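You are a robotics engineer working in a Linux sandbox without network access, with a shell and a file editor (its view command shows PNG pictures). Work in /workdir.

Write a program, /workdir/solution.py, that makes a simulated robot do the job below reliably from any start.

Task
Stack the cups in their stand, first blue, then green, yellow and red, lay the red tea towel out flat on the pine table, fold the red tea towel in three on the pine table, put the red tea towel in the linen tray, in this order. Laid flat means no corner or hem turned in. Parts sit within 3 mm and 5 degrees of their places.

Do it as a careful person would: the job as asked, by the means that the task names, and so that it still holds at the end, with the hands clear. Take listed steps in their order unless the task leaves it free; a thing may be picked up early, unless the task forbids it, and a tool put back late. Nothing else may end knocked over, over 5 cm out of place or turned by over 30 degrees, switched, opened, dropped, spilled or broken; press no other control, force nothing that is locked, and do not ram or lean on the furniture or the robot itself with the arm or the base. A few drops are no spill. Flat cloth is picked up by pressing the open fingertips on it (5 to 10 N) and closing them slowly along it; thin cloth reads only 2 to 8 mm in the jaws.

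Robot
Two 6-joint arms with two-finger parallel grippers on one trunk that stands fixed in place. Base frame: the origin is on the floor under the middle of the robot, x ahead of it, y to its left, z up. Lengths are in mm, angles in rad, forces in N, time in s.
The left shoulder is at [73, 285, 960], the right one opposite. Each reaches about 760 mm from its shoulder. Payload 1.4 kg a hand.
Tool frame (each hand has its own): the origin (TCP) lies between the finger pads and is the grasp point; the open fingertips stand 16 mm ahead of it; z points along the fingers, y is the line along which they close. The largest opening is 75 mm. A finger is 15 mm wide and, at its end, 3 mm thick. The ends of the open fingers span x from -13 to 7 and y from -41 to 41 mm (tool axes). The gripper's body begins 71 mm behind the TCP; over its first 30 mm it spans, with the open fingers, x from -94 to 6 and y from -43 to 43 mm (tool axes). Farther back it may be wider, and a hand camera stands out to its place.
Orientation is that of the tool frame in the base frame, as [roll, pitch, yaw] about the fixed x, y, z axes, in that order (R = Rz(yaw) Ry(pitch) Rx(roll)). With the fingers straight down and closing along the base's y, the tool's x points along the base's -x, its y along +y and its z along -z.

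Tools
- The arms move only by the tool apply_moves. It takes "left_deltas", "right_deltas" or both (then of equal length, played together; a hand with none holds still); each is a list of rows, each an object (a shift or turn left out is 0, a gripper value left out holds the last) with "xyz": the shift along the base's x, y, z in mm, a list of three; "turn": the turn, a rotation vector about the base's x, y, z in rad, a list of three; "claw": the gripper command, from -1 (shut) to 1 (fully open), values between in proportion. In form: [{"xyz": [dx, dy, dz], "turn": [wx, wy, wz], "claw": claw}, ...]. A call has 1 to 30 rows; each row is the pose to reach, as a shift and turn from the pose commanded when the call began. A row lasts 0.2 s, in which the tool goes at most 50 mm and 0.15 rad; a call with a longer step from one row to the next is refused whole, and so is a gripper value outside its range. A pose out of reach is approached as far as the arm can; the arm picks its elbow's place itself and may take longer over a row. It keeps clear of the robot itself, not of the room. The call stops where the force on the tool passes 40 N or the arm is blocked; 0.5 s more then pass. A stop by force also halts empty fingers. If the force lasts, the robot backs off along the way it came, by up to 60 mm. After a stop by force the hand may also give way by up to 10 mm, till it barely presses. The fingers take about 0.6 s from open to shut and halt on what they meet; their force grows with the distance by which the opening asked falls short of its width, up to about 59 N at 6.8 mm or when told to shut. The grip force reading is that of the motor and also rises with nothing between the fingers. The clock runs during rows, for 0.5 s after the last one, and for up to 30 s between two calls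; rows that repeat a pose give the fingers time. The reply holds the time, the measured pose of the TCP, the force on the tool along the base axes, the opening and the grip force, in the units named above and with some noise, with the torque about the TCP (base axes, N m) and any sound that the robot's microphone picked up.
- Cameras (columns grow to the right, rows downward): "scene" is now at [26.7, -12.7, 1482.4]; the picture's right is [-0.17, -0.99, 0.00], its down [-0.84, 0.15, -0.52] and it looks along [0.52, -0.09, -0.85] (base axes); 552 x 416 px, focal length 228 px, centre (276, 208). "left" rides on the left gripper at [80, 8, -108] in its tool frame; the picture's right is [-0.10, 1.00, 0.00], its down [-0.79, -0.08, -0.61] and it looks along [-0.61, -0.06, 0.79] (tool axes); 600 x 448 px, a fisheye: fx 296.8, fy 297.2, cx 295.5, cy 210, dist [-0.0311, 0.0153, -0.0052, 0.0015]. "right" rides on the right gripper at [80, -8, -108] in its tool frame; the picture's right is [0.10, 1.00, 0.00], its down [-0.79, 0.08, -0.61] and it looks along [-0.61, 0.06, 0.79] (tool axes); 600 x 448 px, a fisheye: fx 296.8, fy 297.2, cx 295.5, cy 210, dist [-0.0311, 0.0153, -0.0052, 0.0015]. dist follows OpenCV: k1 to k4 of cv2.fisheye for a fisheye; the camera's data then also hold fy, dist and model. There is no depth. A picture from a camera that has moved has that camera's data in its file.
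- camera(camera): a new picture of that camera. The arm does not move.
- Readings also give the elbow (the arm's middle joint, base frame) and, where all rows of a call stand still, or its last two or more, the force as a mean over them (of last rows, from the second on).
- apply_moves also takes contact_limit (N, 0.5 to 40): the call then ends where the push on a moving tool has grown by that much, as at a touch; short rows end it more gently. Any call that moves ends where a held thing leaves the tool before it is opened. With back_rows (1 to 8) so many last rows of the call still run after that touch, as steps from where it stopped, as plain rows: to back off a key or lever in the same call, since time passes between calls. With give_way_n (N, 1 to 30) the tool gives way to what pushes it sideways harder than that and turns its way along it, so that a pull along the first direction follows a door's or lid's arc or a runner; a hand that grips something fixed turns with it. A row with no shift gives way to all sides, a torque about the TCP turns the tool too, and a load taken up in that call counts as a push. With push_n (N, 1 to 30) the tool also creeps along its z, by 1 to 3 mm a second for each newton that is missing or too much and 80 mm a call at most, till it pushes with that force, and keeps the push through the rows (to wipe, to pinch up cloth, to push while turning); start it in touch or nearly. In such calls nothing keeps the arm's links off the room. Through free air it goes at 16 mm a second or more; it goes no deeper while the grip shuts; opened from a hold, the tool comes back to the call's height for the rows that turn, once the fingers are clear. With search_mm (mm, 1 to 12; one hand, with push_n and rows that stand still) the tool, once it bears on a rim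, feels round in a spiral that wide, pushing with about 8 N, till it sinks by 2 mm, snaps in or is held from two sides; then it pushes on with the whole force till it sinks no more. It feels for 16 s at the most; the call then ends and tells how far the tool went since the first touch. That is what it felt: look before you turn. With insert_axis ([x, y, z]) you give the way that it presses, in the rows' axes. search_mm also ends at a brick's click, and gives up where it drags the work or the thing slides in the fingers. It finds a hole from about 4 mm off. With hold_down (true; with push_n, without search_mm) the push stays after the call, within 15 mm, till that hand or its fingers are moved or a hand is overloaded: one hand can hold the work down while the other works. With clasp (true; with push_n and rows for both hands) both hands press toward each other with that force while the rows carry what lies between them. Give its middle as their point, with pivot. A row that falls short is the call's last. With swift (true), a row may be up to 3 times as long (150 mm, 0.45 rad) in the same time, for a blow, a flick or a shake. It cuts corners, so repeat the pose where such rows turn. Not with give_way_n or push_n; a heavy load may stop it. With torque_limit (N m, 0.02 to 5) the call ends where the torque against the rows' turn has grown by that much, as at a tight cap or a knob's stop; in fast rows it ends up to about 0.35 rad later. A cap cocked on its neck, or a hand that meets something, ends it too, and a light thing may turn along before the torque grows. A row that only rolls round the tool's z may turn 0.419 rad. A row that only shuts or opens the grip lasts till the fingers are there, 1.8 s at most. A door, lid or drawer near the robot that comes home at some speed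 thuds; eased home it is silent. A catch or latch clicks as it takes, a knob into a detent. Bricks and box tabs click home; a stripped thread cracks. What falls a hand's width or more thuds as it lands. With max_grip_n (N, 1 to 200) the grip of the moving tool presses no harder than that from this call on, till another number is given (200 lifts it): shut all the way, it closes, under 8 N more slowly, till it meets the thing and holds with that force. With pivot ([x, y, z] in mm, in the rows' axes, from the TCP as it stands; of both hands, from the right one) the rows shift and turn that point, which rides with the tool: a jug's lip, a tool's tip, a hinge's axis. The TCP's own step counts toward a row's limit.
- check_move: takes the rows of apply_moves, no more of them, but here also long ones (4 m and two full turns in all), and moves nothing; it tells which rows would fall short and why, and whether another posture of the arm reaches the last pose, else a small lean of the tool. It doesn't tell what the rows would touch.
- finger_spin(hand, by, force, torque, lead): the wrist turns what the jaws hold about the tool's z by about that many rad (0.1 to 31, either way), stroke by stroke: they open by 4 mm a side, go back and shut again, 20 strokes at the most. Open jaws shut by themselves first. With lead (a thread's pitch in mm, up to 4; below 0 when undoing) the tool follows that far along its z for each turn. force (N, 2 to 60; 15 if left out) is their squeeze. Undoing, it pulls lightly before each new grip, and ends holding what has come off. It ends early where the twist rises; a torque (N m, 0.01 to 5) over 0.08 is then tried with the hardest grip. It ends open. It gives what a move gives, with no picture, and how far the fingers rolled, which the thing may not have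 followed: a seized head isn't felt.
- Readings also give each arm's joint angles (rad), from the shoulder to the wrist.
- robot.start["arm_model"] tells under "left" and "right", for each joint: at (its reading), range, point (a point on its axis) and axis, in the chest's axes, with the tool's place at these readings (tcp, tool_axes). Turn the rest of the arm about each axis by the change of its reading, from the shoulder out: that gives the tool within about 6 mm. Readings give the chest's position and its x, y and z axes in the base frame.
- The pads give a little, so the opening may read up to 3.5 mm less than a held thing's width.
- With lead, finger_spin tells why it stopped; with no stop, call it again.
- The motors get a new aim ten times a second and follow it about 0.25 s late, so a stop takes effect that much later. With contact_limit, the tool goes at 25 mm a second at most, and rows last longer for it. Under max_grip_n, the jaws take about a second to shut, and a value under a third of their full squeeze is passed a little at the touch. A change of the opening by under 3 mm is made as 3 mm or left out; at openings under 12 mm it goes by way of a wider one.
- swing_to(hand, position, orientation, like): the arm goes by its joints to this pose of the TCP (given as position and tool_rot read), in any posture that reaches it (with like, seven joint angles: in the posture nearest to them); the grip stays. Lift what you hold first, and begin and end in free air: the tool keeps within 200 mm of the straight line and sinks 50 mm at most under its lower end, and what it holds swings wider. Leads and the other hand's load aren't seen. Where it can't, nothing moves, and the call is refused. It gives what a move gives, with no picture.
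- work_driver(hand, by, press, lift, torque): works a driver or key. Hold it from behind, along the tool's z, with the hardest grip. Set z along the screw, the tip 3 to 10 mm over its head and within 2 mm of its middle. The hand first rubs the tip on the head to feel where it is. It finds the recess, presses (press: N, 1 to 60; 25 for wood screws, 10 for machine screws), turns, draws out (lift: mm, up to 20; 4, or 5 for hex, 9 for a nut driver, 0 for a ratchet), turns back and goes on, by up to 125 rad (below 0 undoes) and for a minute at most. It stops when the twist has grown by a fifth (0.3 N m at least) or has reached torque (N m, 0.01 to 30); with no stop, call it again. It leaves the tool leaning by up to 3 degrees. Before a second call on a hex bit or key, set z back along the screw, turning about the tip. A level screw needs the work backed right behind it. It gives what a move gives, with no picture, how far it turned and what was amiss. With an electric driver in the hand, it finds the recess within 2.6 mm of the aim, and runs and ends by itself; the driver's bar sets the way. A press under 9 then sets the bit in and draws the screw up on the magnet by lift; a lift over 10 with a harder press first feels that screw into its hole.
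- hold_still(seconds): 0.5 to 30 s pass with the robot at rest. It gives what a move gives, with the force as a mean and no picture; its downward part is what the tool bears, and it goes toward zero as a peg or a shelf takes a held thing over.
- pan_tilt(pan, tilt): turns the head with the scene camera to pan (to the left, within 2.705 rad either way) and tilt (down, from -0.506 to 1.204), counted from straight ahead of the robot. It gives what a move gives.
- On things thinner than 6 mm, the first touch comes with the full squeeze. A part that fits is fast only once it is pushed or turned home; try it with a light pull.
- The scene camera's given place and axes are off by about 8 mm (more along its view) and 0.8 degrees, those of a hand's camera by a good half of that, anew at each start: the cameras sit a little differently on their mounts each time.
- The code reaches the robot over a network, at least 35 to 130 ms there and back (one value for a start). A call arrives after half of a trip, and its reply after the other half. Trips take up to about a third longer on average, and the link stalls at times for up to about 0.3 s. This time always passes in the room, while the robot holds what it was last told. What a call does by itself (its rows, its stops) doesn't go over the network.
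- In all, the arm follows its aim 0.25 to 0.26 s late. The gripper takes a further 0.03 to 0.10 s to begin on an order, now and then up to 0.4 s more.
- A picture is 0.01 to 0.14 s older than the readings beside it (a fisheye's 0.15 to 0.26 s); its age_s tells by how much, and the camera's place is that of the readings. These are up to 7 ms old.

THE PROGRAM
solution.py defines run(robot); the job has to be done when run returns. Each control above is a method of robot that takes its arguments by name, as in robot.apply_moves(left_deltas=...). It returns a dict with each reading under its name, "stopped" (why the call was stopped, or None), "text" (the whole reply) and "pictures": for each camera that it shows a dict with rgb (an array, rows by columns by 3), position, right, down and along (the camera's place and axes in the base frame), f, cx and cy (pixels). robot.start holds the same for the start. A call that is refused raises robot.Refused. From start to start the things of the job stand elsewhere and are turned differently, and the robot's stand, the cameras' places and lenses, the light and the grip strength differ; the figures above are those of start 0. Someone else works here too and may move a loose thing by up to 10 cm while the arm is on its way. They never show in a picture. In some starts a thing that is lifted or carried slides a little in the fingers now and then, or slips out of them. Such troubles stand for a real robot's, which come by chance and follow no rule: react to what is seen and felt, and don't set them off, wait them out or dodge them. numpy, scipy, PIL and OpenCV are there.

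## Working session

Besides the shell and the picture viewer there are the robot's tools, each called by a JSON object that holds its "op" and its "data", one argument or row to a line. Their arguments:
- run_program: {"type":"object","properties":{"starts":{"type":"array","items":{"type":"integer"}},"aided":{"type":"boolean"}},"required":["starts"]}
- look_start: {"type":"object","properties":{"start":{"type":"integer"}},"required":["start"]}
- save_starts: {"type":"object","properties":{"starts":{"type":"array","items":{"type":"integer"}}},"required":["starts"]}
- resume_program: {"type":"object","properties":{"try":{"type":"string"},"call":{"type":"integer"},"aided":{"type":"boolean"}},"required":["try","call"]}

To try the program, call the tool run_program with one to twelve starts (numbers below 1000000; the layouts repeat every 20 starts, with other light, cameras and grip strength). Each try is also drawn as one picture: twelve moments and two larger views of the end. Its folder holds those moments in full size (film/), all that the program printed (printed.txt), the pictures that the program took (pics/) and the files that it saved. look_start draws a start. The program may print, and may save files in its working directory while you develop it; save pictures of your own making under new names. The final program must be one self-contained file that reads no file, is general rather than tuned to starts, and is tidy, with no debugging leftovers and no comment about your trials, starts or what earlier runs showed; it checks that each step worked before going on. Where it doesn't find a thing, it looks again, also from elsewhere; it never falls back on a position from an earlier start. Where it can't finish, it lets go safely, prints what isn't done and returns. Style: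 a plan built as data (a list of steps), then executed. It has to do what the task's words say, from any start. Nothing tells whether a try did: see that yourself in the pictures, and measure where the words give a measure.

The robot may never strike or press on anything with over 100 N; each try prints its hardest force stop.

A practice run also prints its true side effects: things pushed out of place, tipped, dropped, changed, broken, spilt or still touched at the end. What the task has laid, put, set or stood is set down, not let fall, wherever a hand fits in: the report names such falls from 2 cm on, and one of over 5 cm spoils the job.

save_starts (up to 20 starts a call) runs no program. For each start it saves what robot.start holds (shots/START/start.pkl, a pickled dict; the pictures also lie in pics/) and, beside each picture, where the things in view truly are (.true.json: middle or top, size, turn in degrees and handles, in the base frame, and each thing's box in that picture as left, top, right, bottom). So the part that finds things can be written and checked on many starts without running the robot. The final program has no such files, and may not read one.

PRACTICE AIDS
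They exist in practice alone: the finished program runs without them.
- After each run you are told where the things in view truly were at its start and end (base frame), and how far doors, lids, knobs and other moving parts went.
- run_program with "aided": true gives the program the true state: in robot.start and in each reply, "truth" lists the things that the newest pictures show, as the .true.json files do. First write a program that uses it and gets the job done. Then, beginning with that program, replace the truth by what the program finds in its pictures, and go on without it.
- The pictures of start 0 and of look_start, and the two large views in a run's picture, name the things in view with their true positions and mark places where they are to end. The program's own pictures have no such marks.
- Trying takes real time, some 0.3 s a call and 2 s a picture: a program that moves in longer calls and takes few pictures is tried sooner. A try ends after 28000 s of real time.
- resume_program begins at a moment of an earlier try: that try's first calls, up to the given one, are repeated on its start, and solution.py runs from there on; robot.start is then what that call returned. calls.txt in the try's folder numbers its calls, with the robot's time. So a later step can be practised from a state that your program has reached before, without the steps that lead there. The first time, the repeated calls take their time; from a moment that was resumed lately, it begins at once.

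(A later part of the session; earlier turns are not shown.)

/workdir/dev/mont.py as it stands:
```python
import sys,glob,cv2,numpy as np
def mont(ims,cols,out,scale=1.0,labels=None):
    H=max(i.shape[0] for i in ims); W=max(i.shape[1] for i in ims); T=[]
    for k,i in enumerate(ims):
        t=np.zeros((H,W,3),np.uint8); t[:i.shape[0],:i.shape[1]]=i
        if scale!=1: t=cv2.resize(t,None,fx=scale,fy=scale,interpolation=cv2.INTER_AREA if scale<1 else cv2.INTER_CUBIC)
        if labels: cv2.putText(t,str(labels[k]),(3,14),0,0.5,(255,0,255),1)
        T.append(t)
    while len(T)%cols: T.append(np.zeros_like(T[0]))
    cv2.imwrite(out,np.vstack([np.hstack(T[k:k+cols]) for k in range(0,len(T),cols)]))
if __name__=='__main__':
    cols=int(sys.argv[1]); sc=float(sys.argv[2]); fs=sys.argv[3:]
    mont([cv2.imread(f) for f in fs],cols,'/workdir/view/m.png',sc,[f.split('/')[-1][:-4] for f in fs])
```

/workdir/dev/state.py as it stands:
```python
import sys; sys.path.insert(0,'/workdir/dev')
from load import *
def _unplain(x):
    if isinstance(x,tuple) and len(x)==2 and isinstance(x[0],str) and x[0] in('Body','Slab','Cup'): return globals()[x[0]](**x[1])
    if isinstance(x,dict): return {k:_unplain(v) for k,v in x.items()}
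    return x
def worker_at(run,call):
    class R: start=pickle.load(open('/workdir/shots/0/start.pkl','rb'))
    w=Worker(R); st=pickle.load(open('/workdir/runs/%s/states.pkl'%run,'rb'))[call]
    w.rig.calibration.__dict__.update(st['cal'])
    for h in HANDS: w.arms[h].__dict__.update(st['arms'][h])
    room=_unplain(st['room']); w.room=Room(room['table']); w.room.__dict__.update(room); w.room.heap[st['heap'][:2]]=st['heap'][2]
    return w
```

```bash
cd /workdir; cat src/f_motion.py src/g_worker.py src/e_room.py
```

```text
# ---------------------------------------------------------------- motion

ROW_SHIFT, ROW_TURN, CALL_ROWS = 48.0, 0.145, 30


def reading(reply, hand):
    return (np.array(reply[hand + "_position"], float),
            Rotation.from_euler("xyz", reply[hand + "_tool_rot"]).as_matrix())


class Arm:
    """One arm's state. Joint angles are as read; poses are in the world."""

    def __init__(self, hand, reply, calibration):
        self.hand, self.calibration = hand, calibration
        self.aim = reading(reply, hand)
        self.lag = {1: JOINT_FRICTION.copy(), -1: -JOINT_FRICTION}
        self.claw = 1.0
        self.yaw = inverse(hand, *self.aim)[0]
        self.read(reply)
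        self.goal = self.q

    def drag(self, motor, play):
        """The arm follows the shoulder's upright joint only once the play in it is used up."""
        self.yaw = np.clip(self.yaw, motor - play, motor + play)

    def read(self, reply):
        self.reading = reading(reply, self.hand)
        self.q = inverse(self.hand, *self.reading)
        self.drag(self.q[0], SHOULDER_PLAY)
        self.q[0] = self.yaw
        self.opening = float(reply[self.hand + "_opening"])
        self.force = np.array(reply[self.hand + "_contact_force"], float)

    def pose_at(self, q):
        return self.calibration.pose(self.hand, q)

    @property
    def pose(self):
        return self.pose_at(self.q)

    def solve(self, pose):
        return self.calibration.readings(self.hand, pose)

    def reaches(self, pose, margin=0.03):
        return joint_margin(self.solve(pose)) > margin

    def line(self, poses, step):
        """Joint angles along straight lines through the poses, from where the arm was last sent."""
        track, last = [], self.pose_at(self.goal)
        for pose in poses:
            count = max(length(pose[0] - last[0]) / step, length(turn_of(pose[1] @ last[1].T)) * 250 / step)
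            track += [self.solve(between(last, pose, t)) for t in np.linspace(0, 1, int(count) + 2)[1:]]
            last = pose
        return track

    def aims(self, track):
        """Joint aims that make the joints follow the track in spite of their friction."""
        aims, at, way = [], self.q.copy(), np.zeros(6)
        lead = inverse(self.hand, *self.aim) - self.q
        for q in track:
            moves = np.abs(q - at) > 0.0006
            way = np.where(moves, np.sign(q - at), way)
            at = np.where(moves, q, at)
            lead = np.where(way > 0, self.lag[1], np.where(way < 0, self.lag[-1], lead))
            aims.append(np.clip(at + lead, JOINT_LOW - [0, 0, 0.1, 0, 0, 0] + 0.004, JOINT_HIGH - 0.004))
        return aims, way

    def learn(self, way):
        """Updates each joint's lag from where it came to rest."""
        lag = inverse(self.hand, *self.aim) - self.q
        for sign in (1, -1):
            change = np.where(way == sign, np.clip(lag - self.lag[sign], -0.015, 0.015), 0)
            self.lag[sign] = np.clip(self.lag[sign] + change, -0.06, 0.06)
            self.lag[-sign] = self.lag[-sign] + 0.5 * change
        middle = (self.lag[1] + self.lag[-1]) / 2
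        half = np.clip((self.lag[1] - self.lag[-1]) / 2, 0.4 * JOINT_FRICTION, 2.2 * JOINT_FRICTION)
        self.lag = {1: middle + half, -1: middle - half}


class Rig:
    """The robot: moves in world poses and takes calibrated pictures."""

    def __init__(self, robot):
        self.robot = robot
        self.calibration = Calibration()
        self.arms = {hand: Arm(hand, robot.start, self.calibration) for hand in HANDS}
        self.stopped = None

    def read(self, reply):
        for arm in self.arms.values():
            arm.read(reply)
        self.stopped = reply["stopped"]

    def look(self, name):
        picture = self.robot.camera(camera=name)["pictures"][name]
        return self.calibration.finish(View(name, picture, self.arms.get(name)))

    def send(self, aims, claws=None, **options):
        """Plays lists of joint aims, one list for each hand that moves. False if it was cut short."""
        count = max(map(len, aims.values()))
        poses = {h: [self.arms[h].aim] + [forward(h, a[min(i, len(a) - 1)]) for i in range(count)]
                 for h, a in aims.items()}
        rows = []
        for i in range(count):
            parts = max(max(length(p[i + 1][0] - p[i][0]) / ROW_SHIFT,
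                            length(turn_of(p[i + 1][1] @ p[i][1].T)) / ROW_TURN) for p in poses.values())
            for share in np.linspace(0, 1, int(parts) + 2)[1:]:
                rows.append({h: (between(p[i], p[i + 1], share),
                                 claws[h][min(i, len(claws[h]) - 1)] if claws and h in claws else None)
                             for h, p in poses.items()})
        for first in range(0, len(rows), CALL_ROWS):
            if not self.call(rows[first:first + CALL_ROWS], options):
                return False
        return True

    def call(self, rows, options):
        deltas = {}
        for hand in rows[0]:
            for row in rows:
                self.arms[hand].drag(inverse(hand, *row[hand][0])[0], JOINT_FRICTION[0])
            position, axes = self.arms[hand].aim
            deltas[hand + "_deltas"] = [
                {"xyz": (pose[0] - position).tolist(), "turn": turn_of(pose[1] @ axes.T).tolist(),
                 **({} if claw is None else {"claw": float(claw)})} for pose, claw in (row[hand] for row in rows)]
        self.read(self.robot.apply_moves(**deltas, **options))
        short = False
        for hand, (pose, claw) in rows[-1].items():
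            arm = self.arms[hand]
            arm.aim, arm.claw = pose, arm.claw if claw is None else claw
            short = short or np.abs(inverse(hand, *pose) - arm.q).max() > 0.2
        if self.stopped or short:
            for hand in rows[0]:
                self.resume(self.arms[hand])
        return not (self.stopped or short)

    def resume(self, arm):
        """After a stop the robot's own aim is unknown: a swing to where the arm is sets it anew."""
        position, axes = arm.reading
        arm.aim, arm.goal = (position, axes), arm.q
        stopped = self.stopped
        try:
            self.read(self.robot.swing_to(hand=arm.hand, position=position.tolist(),
                                          orientation=Rotation.from_matrix(axes).as_euler("xyz").tolist()))
        except self.robot.Refused:
            pass
        self.stopped = stopped

    def follow(self, tracks, claws=None, free=True):
        """Moves along joint tracks; free tells that nothing but friction holds the hands back."""
        planned = {hand: self.arms[hand].aims(track + track[-1:]) for hand, track in tracks.items()}
        for hand, track in tracks.items():
            self.arms[hand].goal = track[-1]
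        done = self.send({hand: aims for hand, (aims, _) in planned.items()}, claws)
        if done and free:
            for hand, (_, way) in planned.items():
                self.arms[hand].learn(way)
        return done

    def move(self, hand, *poses, step=28.0, claw=None, free=True):
        """Straight lines through the poses, step mm a row."""
        return self.follow({hand: self.arms[hand].line(poses, step)}, None if claw is None else {hand: [claw]}, free)

    def settle(self, hand, tolerance=1.2, tries=3):
        """Corrects what friction left between the arm and its goal."""
        arm = self.arms[hand]
        for _ in range(tries):
            (position, axes), (goal, goal_axes) = arm.pose, arm.pose_at(arm.goal)
            if length(position - goal) < tolerance and length(turn_of(axes @ goal_axes.T)) < 0.008 * tolerance:
                return
            self.follow({hand: [arm.goal]})


# ---------------------------------------------------------------- looking round and getting about

SURVEY = (((300, -330, 1000), 0, 15), ((340, -290, 875), 0, 25), ((330, -300, 1120), 0, 40), ((470, -300, 990), 0, 48),
          ((390, -260, 975), 55, 20), ((370, -380, 975), -50, 15), ((300, -170, 975), 20, 0), ((255, -290, 975), 0, 0))
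OUTLOOKS = ((0, 0, 0), (10, 60, 35), (-30, -50, 60))
PARK = ((250, -450, 980), -35, 12)
LIMB = 42.0 * np.array([[0, 0, -1], [0.8, 0, -0.6], [-0.8, 0, -0.6], [0, 0.8, -0.6], [0, -0.8, -0.6]])


def sided(hand, position, yaw, lean):
    """A pose given for the right hand, in degrees, or its mirror image for the left."""
    side = 1 if hand == "right" else -1
    return np.array(position, float) * [1, side, 1], tool(side * deg(yaw), deg(lean))


def shifted(pose, shift):
    return pose[0] + shift, pose[1]


def within_limits(q):
    return np.clip(q, JOINT_LOW + 0.04, JOINT_HIGH - 0.04)


def joint_line(hand, start, end):
    way = length(forward(hand, end)[0] - forward(hand, start)[0])
    return list(np.linspace(start, end, int(max(np.abs(end - start).max() / 0.11, way / 36)) + 2)[1:])


class Worker:
    """Keeps track of the room and takes the hands through it."""

    def __init__(self, robot):
        self.rig = Rig(robot)
        self.arms = self.rig.arms
        self.room = None

    def tour(self, poses, outlook):
        """Pictures of both hands' cameras from poses that lie above everything on the table,
        moved by the outlook, and last one of the scene camera with the hands parked."""
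        views = []
        for pose in [(np.add(position, outlook), yaw, lean) for position, yaw, lean in poses] + [PARK]:
            goals = {hand: within_limits(arm.solve(sided(hand, *pose))) for hand, arm in self.arms.items()}
            self.rig.follow({hand: joint_line(hand, self.arms[hand].goal, q) for hand, q in goals.items()})
            views += [self.rig.look(hand) for hand in HANDS]
        return views + [self.rig.look("scene")]

    def calibrate(self):
        """Finds the table, corrects arms and cameras against it, and takes stock of what is on it."""
        self.rig.read(self.rig.robot.pan_tilt(pan=0.0, tilt=1.02))
        for outlook in OUTLOOKS:
            views = self.tour(SURVEY, outlook)
            table = best_rectangle(views[-1], views[-1].features(), np.array([510.0, 0.0]), (420, 720), TABLE_HALF,
                                   TABLE_Z, deg(np.arange(-8, 8.1, 1)))
            agree = self.rig.calibration.solve(views, table)
            trace("AGREE", *agree.values())
            if min(agree.values()) > 0.2:
                break
        else:
            raise Failure("the cameras do not agree on the table")
        self.room = Room(table)
        if self.take_stock(views):
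            self.search(OUTLOOKS[::-1])

    def take_stock(self, views):
        """Finds all things in the views of a tour; returns the names of those that are not seen."""
        room, table = self.room, self.room.table
        room.board = find_board(views[-1], table) or room.board
        tray = first(find_tray(view, table, 0.7 if view.fisheye else 0.4) for view in views[::-1])
        room.tray = tray or room.tray
        cups = {colour: find_cup(colour, views, table) for colour in CUP_CHROMA if colour not in room.stacked}
        hidden = [cup.world(CUP_BODY) for cup in cups.values() if cup]
        stand = first(find_stand(views, table, hidden, list(CUP_CHROMA)[:len(room.stacked) + more]) for more in (0, 1))
        if stand:
            room.move_stand(stand)
            for colour in list(cups)[:1]:
                if shows_cup(views, colour, room.seat(0, seat_height(len(room.stacked))).position):
                    room.stacked[colour] = min(range(4), key=lambda gap: room.seat(gap, 0).axes[0, 0])
                    del cups[colour]
        room.cups = {colour: cup for colour, cup in cups.items() if cup}
        room.find_heap(views)
        for colour, cup in room.cups.items(): trace("found", colour, cup, cup.sure)
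        trace("STOCK", room.stand, list(room.stacked))
        things = {"tray": tray, "stand": stand, **{colour + " cup": cup for colour, cup in cups.items()}}
        return [name for name, thing in things.items() if thing is None]

    def search(self, outlooks=OUTLOOKS):
        """Finds all things anew, looking from other places too where one of them is not seen."""
        for outlook in outlooks:
            self.park()
            missing = self.take_stock(self.tour(SURVEY[3:], outlook))
            if not missing:
                return
        raise Failure("not to be seen: " + ", ".join(missing))

    def stand_moves(self, view):
        """None if the scene camera shows the stand in its place, else the spots where it may be now."""
        room = self.room
        spots = stand_spots([view], room.table, list(room.stacked))
        trace("standspots", np.array([spot - room.stand.position for spot in spots]))
        away = unit(level(room.stand.position - view.position))
        shifts = [level(spot - room.stand.position) for spot in spots]
        return None if any(length(shift - 0.45 * (shift @ away) * away) < 17 for shift in shifts) else spots

    def all_in_place(self):
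        """Whether the scene camera shows the loose cups, the heap and the stand where they are thought to be."""
        room, view = self.room, self.rig.look("scene")
        room.board = find_board(view, room.table) or room.board
        heap = room.grid[room.heap > 0] + room.heap[room.heap > 0][:, None] / 2 * UP
        return (all([shows_cup([view], colour, upright(cup).position, 0.42) for colour, cup in room.cups.items()])
                and view.look(cloth_mask(view), heap).sum() > 0.7 * len(heap) and self.stand_moves(view) is None)

    def follow_stock(self, view):
        """Follows, with the scene camera, the tray, the board and the pile of cups."""
        room = self.room
        room.tray = find_tray(view, room.table, 0.85) or room.tray
        room.board = find_board(view, room.table) or room.board
        spots = self.stand_moves(view)
        if room.stacked and spots:
            room.move_stand(replace(room.stand, position=spots[0]))

    def body_points(self, hand, q, points):
        """World points of the hand, of what it holds (points, in tool axes) and of the forearm."""
        elbow, wrist, centre = chain(hand, q)[0][2:5] + self.rig.calibration.shift[hand]
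        arm = np.vstack([np.linspace(centre, wrist, 4), np.linspace(wrist, elbow, 10)])
        return np.vstack([carried(self.arms[hand].pose_at(q), points), (arm[:, None] + LIMB).reshape(-1, 3)])

    def fits(self, hand, pose, heights, points, gap=4.0, margin=0.07):
        """Whether the hand reaches a pose and has room there."""
        q = self.arms[hand].solve(pose)
        return joint_margin(q) > margin and self.room.clearance(heights, self.body_points(hand, q, points)) > gap

    def route(self, hand, pose, without=(), load=None, wary=True):
        """Joint track that rises, crosses as low as is clear, and comes down on the pose."""
        arm = self.arms[hand]
        heights, points = self.room.heights(without, 16.0, wary), hand_points(75.0)
        points = points if load is None else np.vstack([points, load])
        ends = arm.pose_at(arm.goal), pose
        for top in np.arange(min(end[0][2] for end in ends), 1150, 12.0):
            lifts = [[within_limits(arm.solve((at_height(position, z), axes)))
                      for z in np.linspace(position[2], max(position[2], top), int(max(top - position[2], 0) / 24) + 2)]
                     for position, axes in ends]
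            across = [lifts[0][-1]] + joint_line(hand, lifts[0][-1], lifts[1][-1])
            fine = np.linspace(across[0], across[-1], 3 * len(across))
            if all(self.room.clearance(heights, self.body_points(hand, q, points)) > 12 for q in fine):
                return lifts[0][1:] + across + lifts[1][::-1]
        raise Failure("no free way for the %s hand" % hand)

    def travel(self, hand, pose, claw=None, **options):
        if not self.rig.follow({hand: self.route(hand, pose, **options)}, None if claw is None else {hand: [claw]}):
            raise Slip("the %s hand was stopped on its way" % hand)

    def park(self, hands=HANDS):
        """Takes the open hands out of the scene camera's view of the table."""
        for _ in range(3):
            away = [hand for hand in hands if length(self.arms[hand].pose[0] - sided(hand, *PARK)[0]) > 30]
            if away:
                self.rig.follow({hand: self.route(hand, sided(hand, *PARK)) for hand in away}, {hand: [1.0] for hand in away})

    def grip(self, hand, claw, force=200.0):
        """Works the fingers with the arm at rest; returns the opening."""
        self.rig.call([{hand: (self.arms[hand].aim, claw)}] * 3, {"max_grip_n": force})
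        return self.arms[hand].opening


# ---------------------------------------------------------------- free space

CELL, HEAP_TOP = 4.0, 84.0
MOUNT_FRONT, MOUNT_TOP, ROOM_LEFT = 140.0, 925.0, 660.0
CUP_HULL = np.vstack([rings(((12, 0), (22, 0), (27, 7), (27, 46), (14, 46)), 36), HANDLE_LINE + [2.5, 0, 2.5]])


@lru_cache(maxsize=None)
def hand_points(opening):
    """Points all over the hand, in tool axes."""
    points = np.vstack([lattice(part, 10.0) for part in gripper_parts(opening)])
    return points[np.unique(np.round(points / 5), axis=0, return_index=True)[1]]


def carried(pose, points):
    return pose[0] + points @ pose[1].T


def cloth_mask(view):
    """1 where the picture shows red things, the towel's pale stripes included."""
    red = cv2.morphologyEx((redness(view) > 0.2).astype(np.float32), cv2.MORPH_OPEN, np.ones((2, 2), np.uint8))
    size = 15 if view.fisheye else 7
    return cv2.morphologyEx(red, cv2.MORPH_CLOSE, cv2.getStructuringElement(cv2.MORPH_ELLIPSE, (size, size)))


class Room:
    """Where the things on the table are, and the space that they leave for the hands.

    cups holds the loose cups; stacked tells, for those in the stand, the gap that the handle is in."""

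    def __init__(self, table):
        self.table, self.board, self.tray, self.stand = table, None, None, None
        self.cups, self.stacked = {}, {}
        self.grid = Slab(np.array([450.0, 0.0]), 0.0, np.array([500.0, 850.0]), TABLE_Z).grid(CELL)
        self.heap = np.zeros(self.grid.shape[:2])

    def seat(self, gap, height):
        """A cup on the stand's axis with its handle in the given gap between the wires."""
        return Body(at_height(self.stand.position, TABLE_Z + height), rot_z(self.stand.yaw + gap * np.pi / 2))

    def pile(self):
        return {colour: self.seat(gap, seat_height(storey)) for storey, (colour, gap) in enumerate(self.stacked.items())}

    def all_cups(self):
        return {**self.cups, **self.pile()}

    def move_stand(self, stand):
        """Takes over a new place of the stand, unless it only repeats what closer looks have shown."""
        old = self.stand or stand
        turn = wrap(4 * (stand.yaw - old.yaw)) / 4
        moved = length(level(stand.position - old.position)) > 7 or abs(turn) > deg(10)
        self.stand = Body(stand.position, rot_z(old.yaw + turn)) if moved else old

    def cells(self, points):
        index = np.round((points[..., :2] - self.grid[0, 0, :2]) / CELL).astype(int)
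        return tuple(np.moveaxis(np.clip(index, 0, np.array(self.heap.shape) - 1), -1, 0))

    def floor(self, points):
        """Height of the table, the board or the tray's floor under points."""
        on_board, in_tray = (slab is not None and slab.outside(points) < 0 for slab in (self.board, self.tray))
        return np.where(on_board, BOARD_TOP, np.where(in_tray, TRAY_FLOOR, TABLE_Z))

    def heights(self, without=(), margin=8.0, wary=False):
        """Map of how high things stand, each widened by the margin; with wary, wherever the stand
        may have been moved to counts as taken."""
        heights = np.where(self.table.outside(self.grid) < 0, self.floor(self.grid), 0.0)
        heights[self.table.local(self.grid)[..., 0] > TABLE_HALF[0] + 10] = 2000
        heights[self.grid[..., 1] > ROOM_LEFT] = 2000
        heights[(self.grid[..., 0] < MOUNT_FRONT) & (np.abs(self.grid[..., 1]) < 400)] = MOUNT_TOP
        if self.tray and "tray" not in without:
            outside = self.tray.outside(self.grid)
            heights[outside < 6] = np.where(outside > -14, TRAY_TOP, TRAY_FLOOR)[outside < 6]
        if "towel" not in without:
            heights = np.maximum(heights, np.where(self.heap > 0, TABLE_Z + self.heap, 0))
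        solids = [cup.world(CUP_HULL) for colour, cup in self.cups.items() if colour not in without]
        if self.stand and "stand" not in without:
            solids += [cup.world(CUP_HULL) for cup in self.pile().values()]
            near = length(level(self.grid - self.stand.position)) < (STAND_RADIUS + 100 if wary else STAND_RADIUS - 2)
            heights[near] = np.maximum(heights[near], TABLE_Z + max(STAND_HEIGHT, seat_height(len(self.stacked)) + 7))
        for points in solids:
            np.maximum.at(heights, self.cells(points), points[:, 2])
        reach = int(round(margin / CELL))
        return cv2.dilate(heights, cv2.getStructuringElement(cv2.MORPH_ELLIPSE, (2 * reach + 1,) * 2))

    def clearance(self, heights, points):
        """How far the points stay above everything."""
        return float((points[..., 2] - heights[self.cells(points)]).min())

    def find_heap(self, views):
        """Carves the towel's heap out of the views, as a map of heights."""
        layers, on_table = np.arange(4.0, HEAP_TOP, 8.0), self.table.outside(self.grid) < 30
        red, seen = np.zeros((2, len(layers), on_table.sum()))
        for view in views:
            clear, cloth = clear_of(view, [cup.world(CUP_HULL) for cup in self.all_cups().values()]), cloth_mask(view)
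            for index, height in enumerate(layers):
                pixels = view.project(self.grid[on_table] + height * UP)
                shown = sample(clear, pixels) > 0.99
                red[index] += shown * sample(cloth, pixels)
                seen[index] += shown
        self.heap[:] = 0
        self.heap[on_table] = (((red > 0.8 * seen) & (seen >= 2)) * (layers[:, None] + 4)).max(0)
        self.heap *= largest(ndimage.binary_opening(self.heap > 0, iterations=2))


def largest(mask):
    """The largest connected part of a mask, its holes filled."""
    labels, count = ndimage.label(mask)
    if not count:
        return mask > 0
    return ndimage.binary_fill_holes(labels == 1 + np.bincount(labels.ravel())[1:].argmax())
```

```bash
cd /workdir; cat dev/sv.py dev/sideset.py dev/offs.py; python3 dev/offs.py 040; python3 dev/offs.py 039
```

```text
import sys; sys.path.insert(0,'/workdir/dev')
from load import *
ROWS=pickle.load(open('/workdir/dev/side.pkl','rb'))
def view_of(r):
    v=View('left',r['picture']); v.position,v.axes=r['pose']; v.tool=r['tool']; v.opening=r['opening']; v.chroma-=r['chroma']; v.clear=np.unpackbits(r['clear'])[:448*600].reshape(448,600).astype(np.float32); return v
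def foot(t): return np.array(t['centre'],float)-10*heading(deg(t['yaw']))-23*UP
if __name__=='__main__':
    ims=[];lab=[]
    for r in ROWS:
        if r['stage']==int(sys.argv[1]):
            v=view_of(r); c=np.round(v.project(at_height(r['model'][0],825))).astype(int); o=np.clip(c-[65,110],0,[470,228])
            ims.append(v.rgb[o[1]:o[1]+220,o[0]:o[0]+130,::-1][::-1,::-1]); lab.append('%s %d'%(r['run'][-3:],r['idx']))
    mont(ims,8,'/workdir/view/m.png',1.8,lab)
exec(open('/workdir/dev/state.py').read())
import re
vec=lambda l:[np.array(x.split(),float) for x in re.findall(r'\[([-\d. ]+)\]',l)]
rows=[]
for pat in sys.argv[1:]:
  for d in sorted(glob.glob('/workdir/runs/%s*'%pat)):
    run=d.split('/')[-1]; L=open(d+'/trace.txt').read().splitlines(); R=[]; stage=0; ST=pickle.load(open(d+'/states.pkl','rb'))
    for l in L:
        p=l.split()
        if len(p)<3: continue
        if p[2]=='ADVANCE': col=p[3]; gap=int(p[4]); stage=0
        if p[2]=='lower' and not stage: stage=1
        if p[2]=='side':
            v=vec(l); ys=[float(x) for x in re.findall(r'y(-?\d+)',l)]
            R.append(dict(run=run,idx=int(p[0]),colour=col,gap=gap,cup=(v[0],deg(ys[0])),model=(v[2],deg(ys[2])),stage=stage)); stage+=stage>0
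    if not R: continue
    log,V,cal,table=cal_views(run,{r['idx'] for r in R})
    for r in R:
        v=V[r['idx']]; T=v.truth or []; s=[t for t in T if 'stand' in t['name']]
        if not s: continue
        r['stand']=s[0]; r['pile']=sorted([t for t in T if 'stacking' in t['name'] and length(level(np.array(t['centre'])-s[0]['centre']))<30],key=lambda t:t['centre'][2])
        a=ST[r['idx']-1]['arms']['right']; r['right']=(cal.pose('right',a['q']),a['opening']); r['chroma']=cal.tint['left']
        r['picture']=v.picture; r['pose']=(v.position,v.axes); r['tool']=v.tool; r['clear']=np.packbits(v.clear>0); r['opening']=v.opening
        rows.append(r)
pickle.dump(rows,open('/workdir/dev/side.pkl','wb')); print(len(rows))
import sys; sys.path.insert(0,'/workdir/dev')
from load import *
A=[]
for pat in sys.argv[1:]:
  for d in sorted(glob.glob('/workdir/runs/%s*'%pat)):
    run=d.split('/')[-1]; log=read_log(run)
    T=[e[2]['truth'] for e in log if e and e[2].get('truth') and e[2].get('pictures') and sum('stacking' in t['name'] or 'stand' in t['name'] for t in e[2]['truth'])==5]
    if not T: continue
    T=T[-1]; s=[t for t in T if 'stand' in t['name']][0]; C=sorted([t for t in T if 'stacking' in t['name']],key=lambda t:t['centre'][2])
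    if not A: print(s,C[0])
    if C[-1]['centre'][2]<880: continue
    o=[(rot_z(-deg(c['yaw']))@(np.array(c['centre'])-s['centre']))[:2]-[10,0] for c in C]; A.append(o)
    print(run,' '.join('(%+.1f %+.1f)'%tuple(x) for x in o),[c['tilt'] for c in C],[round((c['yaw']-s['yaw']+45)%90-45) for c in C],'MAX %.1f'%length(np.array(o)).max())
A=np.array(A); print(A.mean(0),A.std(0))
{'name': 'wire cup stand', 'centre': [656.0, -486.0, 815.0], 'size': [80.0, 80.0, 151.0], 'yaw': 39.0, 'tilt': 0, 'foot_top_z': [740.0, 891.0]} {'name': 'stacking cup', 'centre': [650.0, -479.0, 769.0], 'size': [74.0, 54.0, 46.0], 'yaw': 128.0, 'tilt': 0, 'foot_top_z': [746.0, 792.0]}
040_start160 (-0.8 +0.4) (-0.0 -0.2) (-0.0 -0.0) (+0.6 +0.6) [0, 0, 0, 0] [-1, -1, -2, -1] MAX 0.9
040_start161 (-1.0 +0.5) (-2.0 +0.7) (-1.0 +0.5) (-0.1 -1.5) [0, 0, 0, 0] [-1, -2, -1, -1] MAX 2.1
040_start162 (+1.0 -0.3) (+2.4 +0.2) (+2.4 +0.2) (+3.3 -0.0) [0, 0, 0, 0] [-4, 2, 2, 2] MAX 3.3
040_start164 (+1.7 -0.2) (+0.8 +0.0) (+0.7 -1.1) (-0.5 -0.4) [0, 0, 0, 0] [-1, -4, 2, 2] MAX 1.7
040_start166 (-1.5 -0.2) (-3.1 +1.3) (-2.4 +0.4) (-2.9 -1.0) [0, 0, 0, 0] [5, 5, -2, -2] MAX 3.3
040_start172 (-0.1 -1.2) (-0.8 -1.0) (-1.5 -0.6) (-0.8 -0.6) [0, 0, 0, 9] [-1, 2, 4, 8] MAX 1.6
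[[-0.09 -0.18]
 [-0.45  0.18]
 [-0.3  -0.1 ]
 [-0.05 -0.48]] [[1.13 0.58]
 [1.77 0.74]
 [1.56 0.57]
 [1.85 0.67]]
{'name': 'wire cup stand', 'centre': [659.0, -487.0, 815.0], 'size': [80.0, 80.0, 151.0], 'yaw': 39.0, 'tilt': 0, 'foot_top_z': [740.0, 891.0]} {'name': 'stacking cup', 'centre': [653.0, -481.0, 769.0], 'size': [74.0, 54.0, 46.0], 'yaw': 132.0, 'tilt': 0, 'foot_top_z': [746.0, 792.0]}
039_start140 (-1.5 +0.4) (-2.0 -1.0) (-2.8 -0.4) (-3.6 +0.1) [0, 0, 0, 0] [3, -2, -2, -1] MAX 3.6
039_start141 (-0.1 -1.0) (-0.1 -1.0) (-1.9 +0.2) (-2.9 +0.1) [0, 0, 0, 0] [1, 1, 1, 2] MAX 2.9
039_start142 (-1.5 +0.1) (+1.4 -0.5) (-0.8 -0.6) (+6.8 +0.4) [6, 6, 12, 12] [3, 1, -1, -1] MAX 6.8
039_start143 (+1.1 +0.8) (-0.8 +1.0) (-1.9 +0.2) (-2.8 +0.8) [0, 0, 0, 0] [0, 0, 0, 4] MAX 2.9
039_start144 (-1.0 +0.5) (-0.0 +0.2) (+2.0 +0.0) (+5.0 -0.8) [5, 5, 5, 27] [2, 4, 0, 8] MAX 5.0
039_start145 (-1.1 +0.1) (-2.0 +0.5) (-2.4 -0.4) (-3.7 -0.8) [0, 0, 0, 0] [0, 0, 0, 0] MAX 3.8
039_start147 (-0.2 +0.7) (-0.7 +1.8) (-1.6 +2.0) (-0.7 +1.8) [0, 0, 0, 0] [-2, -1, 0, -1] MAX 2.6
039_start148 (-0.8 -0.9) (-1.5 -1.0) (-3.4 -1.3) (-3.3 -0.5) [0, 0, 0, 0] [7, 0, -1, -8] MAX 3.7
039_start150 (+0.3 -0.3) (-1.9 -0.2) (-0.9 +1.5) (-2.8 +0.3) [0, 0, 0, 0] [0, 0, 0, 0] MAX 2.8
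039_start151 (-0.9 -0.1) (-0.5 -0.1) (-0.2 -1.4) (-1.6 -1.3) [0, 0, 0, 0] [9, -3, -1, 3] MAX 2.0
[[-0.56  0.03]
 [-0.82 -0.03]
 [-1.4  -0.01]
 [-0.97  0.01]] [[0.8  0.6 ]
 [1.03 0.9 ]
 [1.47 1.04]
 [3.55 0.86]]
```

```bash
cd /workdir; cat dev/state.py dev/load.py | head -120; cat dev/hv.py; sed -n 1,60p runs/040_start162/trace.txt | cut -c1-220
```

```text
import sys; sys.path.insert(0,'/workdir/dev')
from load import *
def _unplain(x):
    if isinstance(x,tuple) and len(x)==2 and isinstance(x[0],str) and x[0] in('Body','Slab','Cup'): return globals()[x[0]](**x[1])
    if isinstance(x,dict): return {k:_unplain(v) for k,v in x.items()}
    return x
def worker_at(run,call):
    class R: start=pickle.load(open('/workdir/shots/0/start.pkl','rb'))
    w=Worker(R); st=pickle.load(open('/workdir/runs/%s/states.pkl'%run,'rb'))[call]
    w.rig.calibration.__dict__.update(st['cal'])
    for h in HANDS: w.arms[h].__dict__.update(st['arms'][h])
    room=_unplain(st['room']); w.room=Room(room['table']); w.room.__dict__.update(room); w.room.heap[st['heap'][:2]]=st['heap'][2]
    return w
import glob,sys
sys.path.insert(0,'/workdir/dev')
for _f in sorted(glob.glob('/workdir/src/*.py')): exec(compile(open(_f).read(),_f,'exec'))
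import pickle,json,time
from mont import mont
np.set_printoptions(precision=2,suppress=True,linewidth=200)
def read_pose(r,h): return np.array(r[h+'_position'],float),Rotation.from_euler('xyz',r[h+'_tool_rot']).as_matrix()
def dots(im,px,col=(255,255,0),s=1,o=(0,0),r=1):
    for u in (np.asarray(px).reshape(-1,2)-o+.5)*s-.5:
        if np.all(np.abs(u)<5000): cv2.circle(im,tuple(np.round(u*8).astype(int)),int(r*8),col,-1,cv2.LINE_AA,3)
def crop(v,c,w,s):
    x,y=np.clip(np.round(c),0,[599,447]).astype(int); im=cv2.copyMakeBorder(v.rgb[...,::-1],w,w+60,w,w+60,0)[y:y+2*w,x:x+2*w]
    return cv2.resize(im,None,fx=s,fy=s,interpolation=cv2.INTER_CUBIC),(x-w,y-w)
TR=[]; LOUD=[False]
def trace(*a):
    TR.append(a)
    if LOUD[0]: print(*[('%s y%.0f t%.1f m%.2f'%(x.position.round(1),np.degrees(x.yaw),np.degrees(x.tilt),x.match) if isinstance(x,Body) else x) for x in a if not isinstance(x,View)])
def read_log(run):
    import os
    if os.path.exists('/workdir/runs/%s/log.pkl'%run): return pickle.load(open('/workdir/runs/%s/log.pkl'%run,'rb'))
    f=open('/workdir/runs/%s/log.pk2'%run,'rb'); log=[]
    while True:
        try: e=pickle.load(f)
        except Exception: return log
        if e[0]>len(log): log=log+[None]*(e[0]-len(log))
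        log.append(e[1:])
def load_views(run,upto=None):
    """all pictures of a logged run as uncalibrated Views (with .truth, .idx)"""
    log=read_log(run); V=[]; arms=None
    for i,e in enumerate(log):
        if e is None: continue
        n,kw,r=e
        if arms is None: cal=Calibration(); arms={h:Arm(h,r,cal) for h in HANDS}
        if 'left_position' in r:
            for h in HANDS:
                a=arms[h]
                for row in kw.get(h+'_deltas',[]): a.drag(inverse(h,a.aim[0]+row['xyz'],rot(row['turn'])@a.aim[1])[0],JOINT_FRICTION[0])
                if kw.get(h+'_deltas'): a.aim=(a.aim[0]+row['xyz'],rot(row['turn'])@a.aim[1])
                a.read(r)
                if n=='swing_to' and kw['hand']==h: a.aim=a.reading
            last=r
        for name,p in r.get('pictures',{}).items():
            if upto is not None and i not in upto: continue
            v=View(name,p,arms.get(name))
            v.truth=r.get('truth'); v.idx=i; v.last=last; V.append(v)
    return log,V
def truth_of(V,name):
    for v in V:
        t=[t for t in v.truth or [] if name in t['name']]
        if t: return t
def cal_views(run,upto=None):
    log,V=load_views(run,upto); cal=Calibration(); c,t=pickle.load(open('/workdir/runs/%s/cal2.pkl'%run,'rb')); cal.__dict__.update(c)
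    for v in V: cal.finish(v)
    return log,{v.idx:v for v in V},cal,Slab(**t)
import sys; sys.path.insert(0,'/workdir/dev')
from load import *
ROWS=pickle.load(open('/workdir/dev/hover.pkl','rb'))
def view_of(r):
    v=View('right',r['picture']); v.position,v.axes=r['pose']; v.tool=r['tool']; v.opening=r['opening']; v.clear=np.unpackbits(r['clear'])[:448*600].reshape(448,600).astype(np.float32); return v
def foot(t): return np.array(t['centre'],float)-10*heading(deg(t['yaw']))-23*UP
if __name__=='__main__':
    import random; random.seed(int(sys.argv[1])); ims=[];lab=[]
    for c in CUP_CHROMA:
        for r in random.sample([r for r in ROWS if r['colour']==c],5):
            ims.append(r['picture']['rgb'][:230,215:385,::-1]); lab.append('%s %d'%(r['run'][-3:],r['idx']))
    mont(ims,5,'/workdir/view/m.png',1.8,lab)
29 27s AGREE 0.97 0.88 0.88
29 27s cup_at blue [ 324.3 -471.4  740. ] 0.91 [0.9, 0.9, 0.92, 0.94, 0.96, 1.0]
29 27s cup_at green [ 592.4 -383.9  740. ] 0.93 [0.81, 0.88, 0.88, 0.92, 0.94, 0.96, 0.98, 0.98, 0.99, 1.0]
29 27s cup_at yellow [ 416.3 -483.6  740. ] 0.97 [0.99, 0.99, 0.99, 0.99, 1.0, 1.0, 1.0]
29 27s cup_at red [ 336.7 -243.4  740. ] 0.95 [0.96, 0.97, 0.97, 0.99, 0.99, 1.0, 1.0]
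29 27s stand_at [ 503.8 -186.7  740. ] [ 512.4 -179.7  741. ] y-0 t0.0 m0.95 [ 504.4 -183.3  742.8] y0 t0.0 m0.97 [ 506.5 -182.6  741.6] y0 t0.0 m0.93 [ 508.9 -184.1  740.1] y0 t0.0 m0.99 [ 506.6 -182.6  741.1] y-0 t0.0 
29 27s fill blue [0.0, 0.0, 0.0, 0.04, 0.0, 0.0, 0.04, 0.04, 0.03, 0.0, 0.01, 0.0, 0.02]
29 27s found blue [ 322.3 -467.9  748.8] y126 t2.1 m0.91 True
29 27s found green [ 595.8 -384.6  740.5] y-84 t3.9 m0.93 True
29 27s found yellow [ 416.4 -483.   743.9] y22 t2.7 m0.97 True
29 27s found red [ 334.7 -245.9  743.3] y110 t3.1 m0.95 True
29 27s STOCK [ 506.6 -182.6  741.1] y16 t0.0 m0.97 []
29 27s DONE find the things on the table
30 27s fill blue [0.93]
30 27s fill green [0.73]
30 27s fill yellow [0.83]
30 27s fill red [0.95]
30 27s standspots [[  -2.8   -4.1   -1.1] [ -63.1 -172.    -1.1] [-174.1 -162.8   -1.1]]
30 27s ADVANCE blue 2 ['red']
32 53s see red [ 334.7 -245.9  743.3] y110 t3.1 m0.95 [ 333.2 -245.5  745.1] y110 t3.3 m0.88 True
34 57s shut 52.7 [ 0.2 -0.5 33.3]
36 65s down 52.7 [-1.1  0.4  3.4]
39 68s see red [ 543.6 -308.8  740. ] y179 t0.0 m0.95 [ 538.9 -307.2  744.4] y179 t4.2 m0.78 True
41 75s fill blue [0.93]
41 75s fill green [0.71]
41 75s fill yellow [0.83]
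41 75s fill red [0.92]
41 75s standspots [[  -2.8   -4.1   -1.1] [ -63.1 -172.    -1.1] [-174.1 -162.8   -1.1]]
41 75s ADVANCE blue 2 []
43 79s see blue [ 322.3 -467.9  748.8] y126 t2.1 m0.91 [ 320.3 -461.4  755.4] y126 t3.0 m0.84 True
46 84s shut 53.5 [ 0.4  0.1 32.3]
48 91s down 53.5 [ 0.1 -0.6  5.1]
51 94s see blue [ 523.3 -448.8  740. ] y137 t0.0 m0.91 [ 520.7 -451.9  746.9] y137 t3.0 m0.80 True
53 99s fill blue [0.86]
53 99s fill green [0.71]
53 99s fill yellow [0.82]
53 99s fill red [0.93]
53 99s standspots [[  -2.8   -4.1   -1.1] [-186.3 -285.8   -1.1] [ -63.1 -172.    -1.1]]
53 99s ADVANCE blue 2 []
55 104s see blue [ 521.9 -451.7  746.9] y137 t0.0 m0.80 [ 527.3 -450.8  742.6] y137 t2.0 m1.00 True
57 106s see blue [ 528.1 -451.1  742.6] y137 t0.0 m1.00 [ 532.9 -455.9  743.6] y137 t2.0 m0.73 True
59 111s shut 5.2 [45.4  0.  28.8]
61 118s LOOKOUT [578.  -25.  891.9]
63 124s held 0.9 [45.9  0.2 29.8] [ 0.1 -1.3 -0. ] 1
63 124s both  [ 505.6 -183.2  913. ] y-163 t0.6 m0.90 [ 505.6 -183.2  913. ] y-163 t0.6 m0.90 [ 506.6 -182.6  741.1] y16 t0.0 m0.97 [ 509.2 -179.1  740. ] y-167 t0.0 m0.34 [-3.5 -2.6 -0. ]
64 124s side blue [ 505.6 -183.2  913. ] y-163 t0.6 m0.00 [ 504.5 -184.1  917.8] y-163 t1.5 m0.50 [ 509.2 -179.1  740. ] y-167 t0.0 m0.00 [ 504.9 -185.6  741.3] y-167 t0.0 m0.51 [ 3.5 -0.   4.3] [ 1.4 -0.5  0. ]
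66 128s lower 123.0 [-1.   1.3  2. ] [0.6 0.5 0.3]
67 131s lower 21.0 [-1.2 -0.8  1.4] [-0.1 -0.5  0.4]
69 131s side blue [ 506.7 -178.9  762.4] y-167 t0.4 m0.00 [ 501.6 -191.7  764.9] y-167 t0.7 m0.87 [ 505.7 -179.9  740. ] y-167 t0.0 m0.00 [ 508.3 -179.   741.1] y-167 t0.0 m0.39 [-2.5  0.   0.9] [-0.5 -0.4  0. ]
70 132s lower 16.0 [-0.4 -0.5  0.2] [0.  0.5 1.1]
71 134s lower 7.0 [-2.1  0.1  3. ] [-1.6 -0.3  1. ]
72 134s side blue [ 507.8 -179.5  750. ] y-167 t0.3 m0.00 [ 505.6 -177.4  756.7] y-167 t1.8 m0.85 [ 505.7 -179.9  740. ] y-167 t0.0 m0.00 [ 506.2 -184.1  740.7] y-167 t0.0 m0.29 [-1.3  0.   3. ] [-1.8  0.5  0. ]
74 135s side blue [ 505.7 -179.9  746. ] y-167 t0.0 m0.00 [ 505.4 -184.   752.6] y-167 t2.0 m0.82 [ 505.7 -179.9  740. ] y-167 t0.0 m0.00 [ 504.7 -181.7  739.9] y-167 t0.0 m0.28 [ 0.8 -0.   0.7] [-1.7  1.   0. ]
77 138s side blue [ 505.7 -179.9  746. ] y-167 t0.0 m0.00 [ 502.6 -182.9  752.9] y-167 t2.5 m0.86 [ 505.7 -179.9  740. ] y-167 t0.0 m0.00 [ 506.6 -181.5  739.9] y-167 t0.0 m0.32 [-1.3 -0.   0.8] [-2.4 -0.7  0. ]
77 138s see blue [ 505.7 -179.9  746. ] y-167 t0.0 m0.00 [ 510.  -177.   747.4] y-167 t1.6 m0.68 [-4.8 -1.9  1.4]
78 140s DONE stack the blue cup
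80 146s fill green [0.71]
80 146s fill yellow [0.83]
80 146s fill red [0.92]
80 146s tinge [ 496.8 -183.7  740. ] []
```

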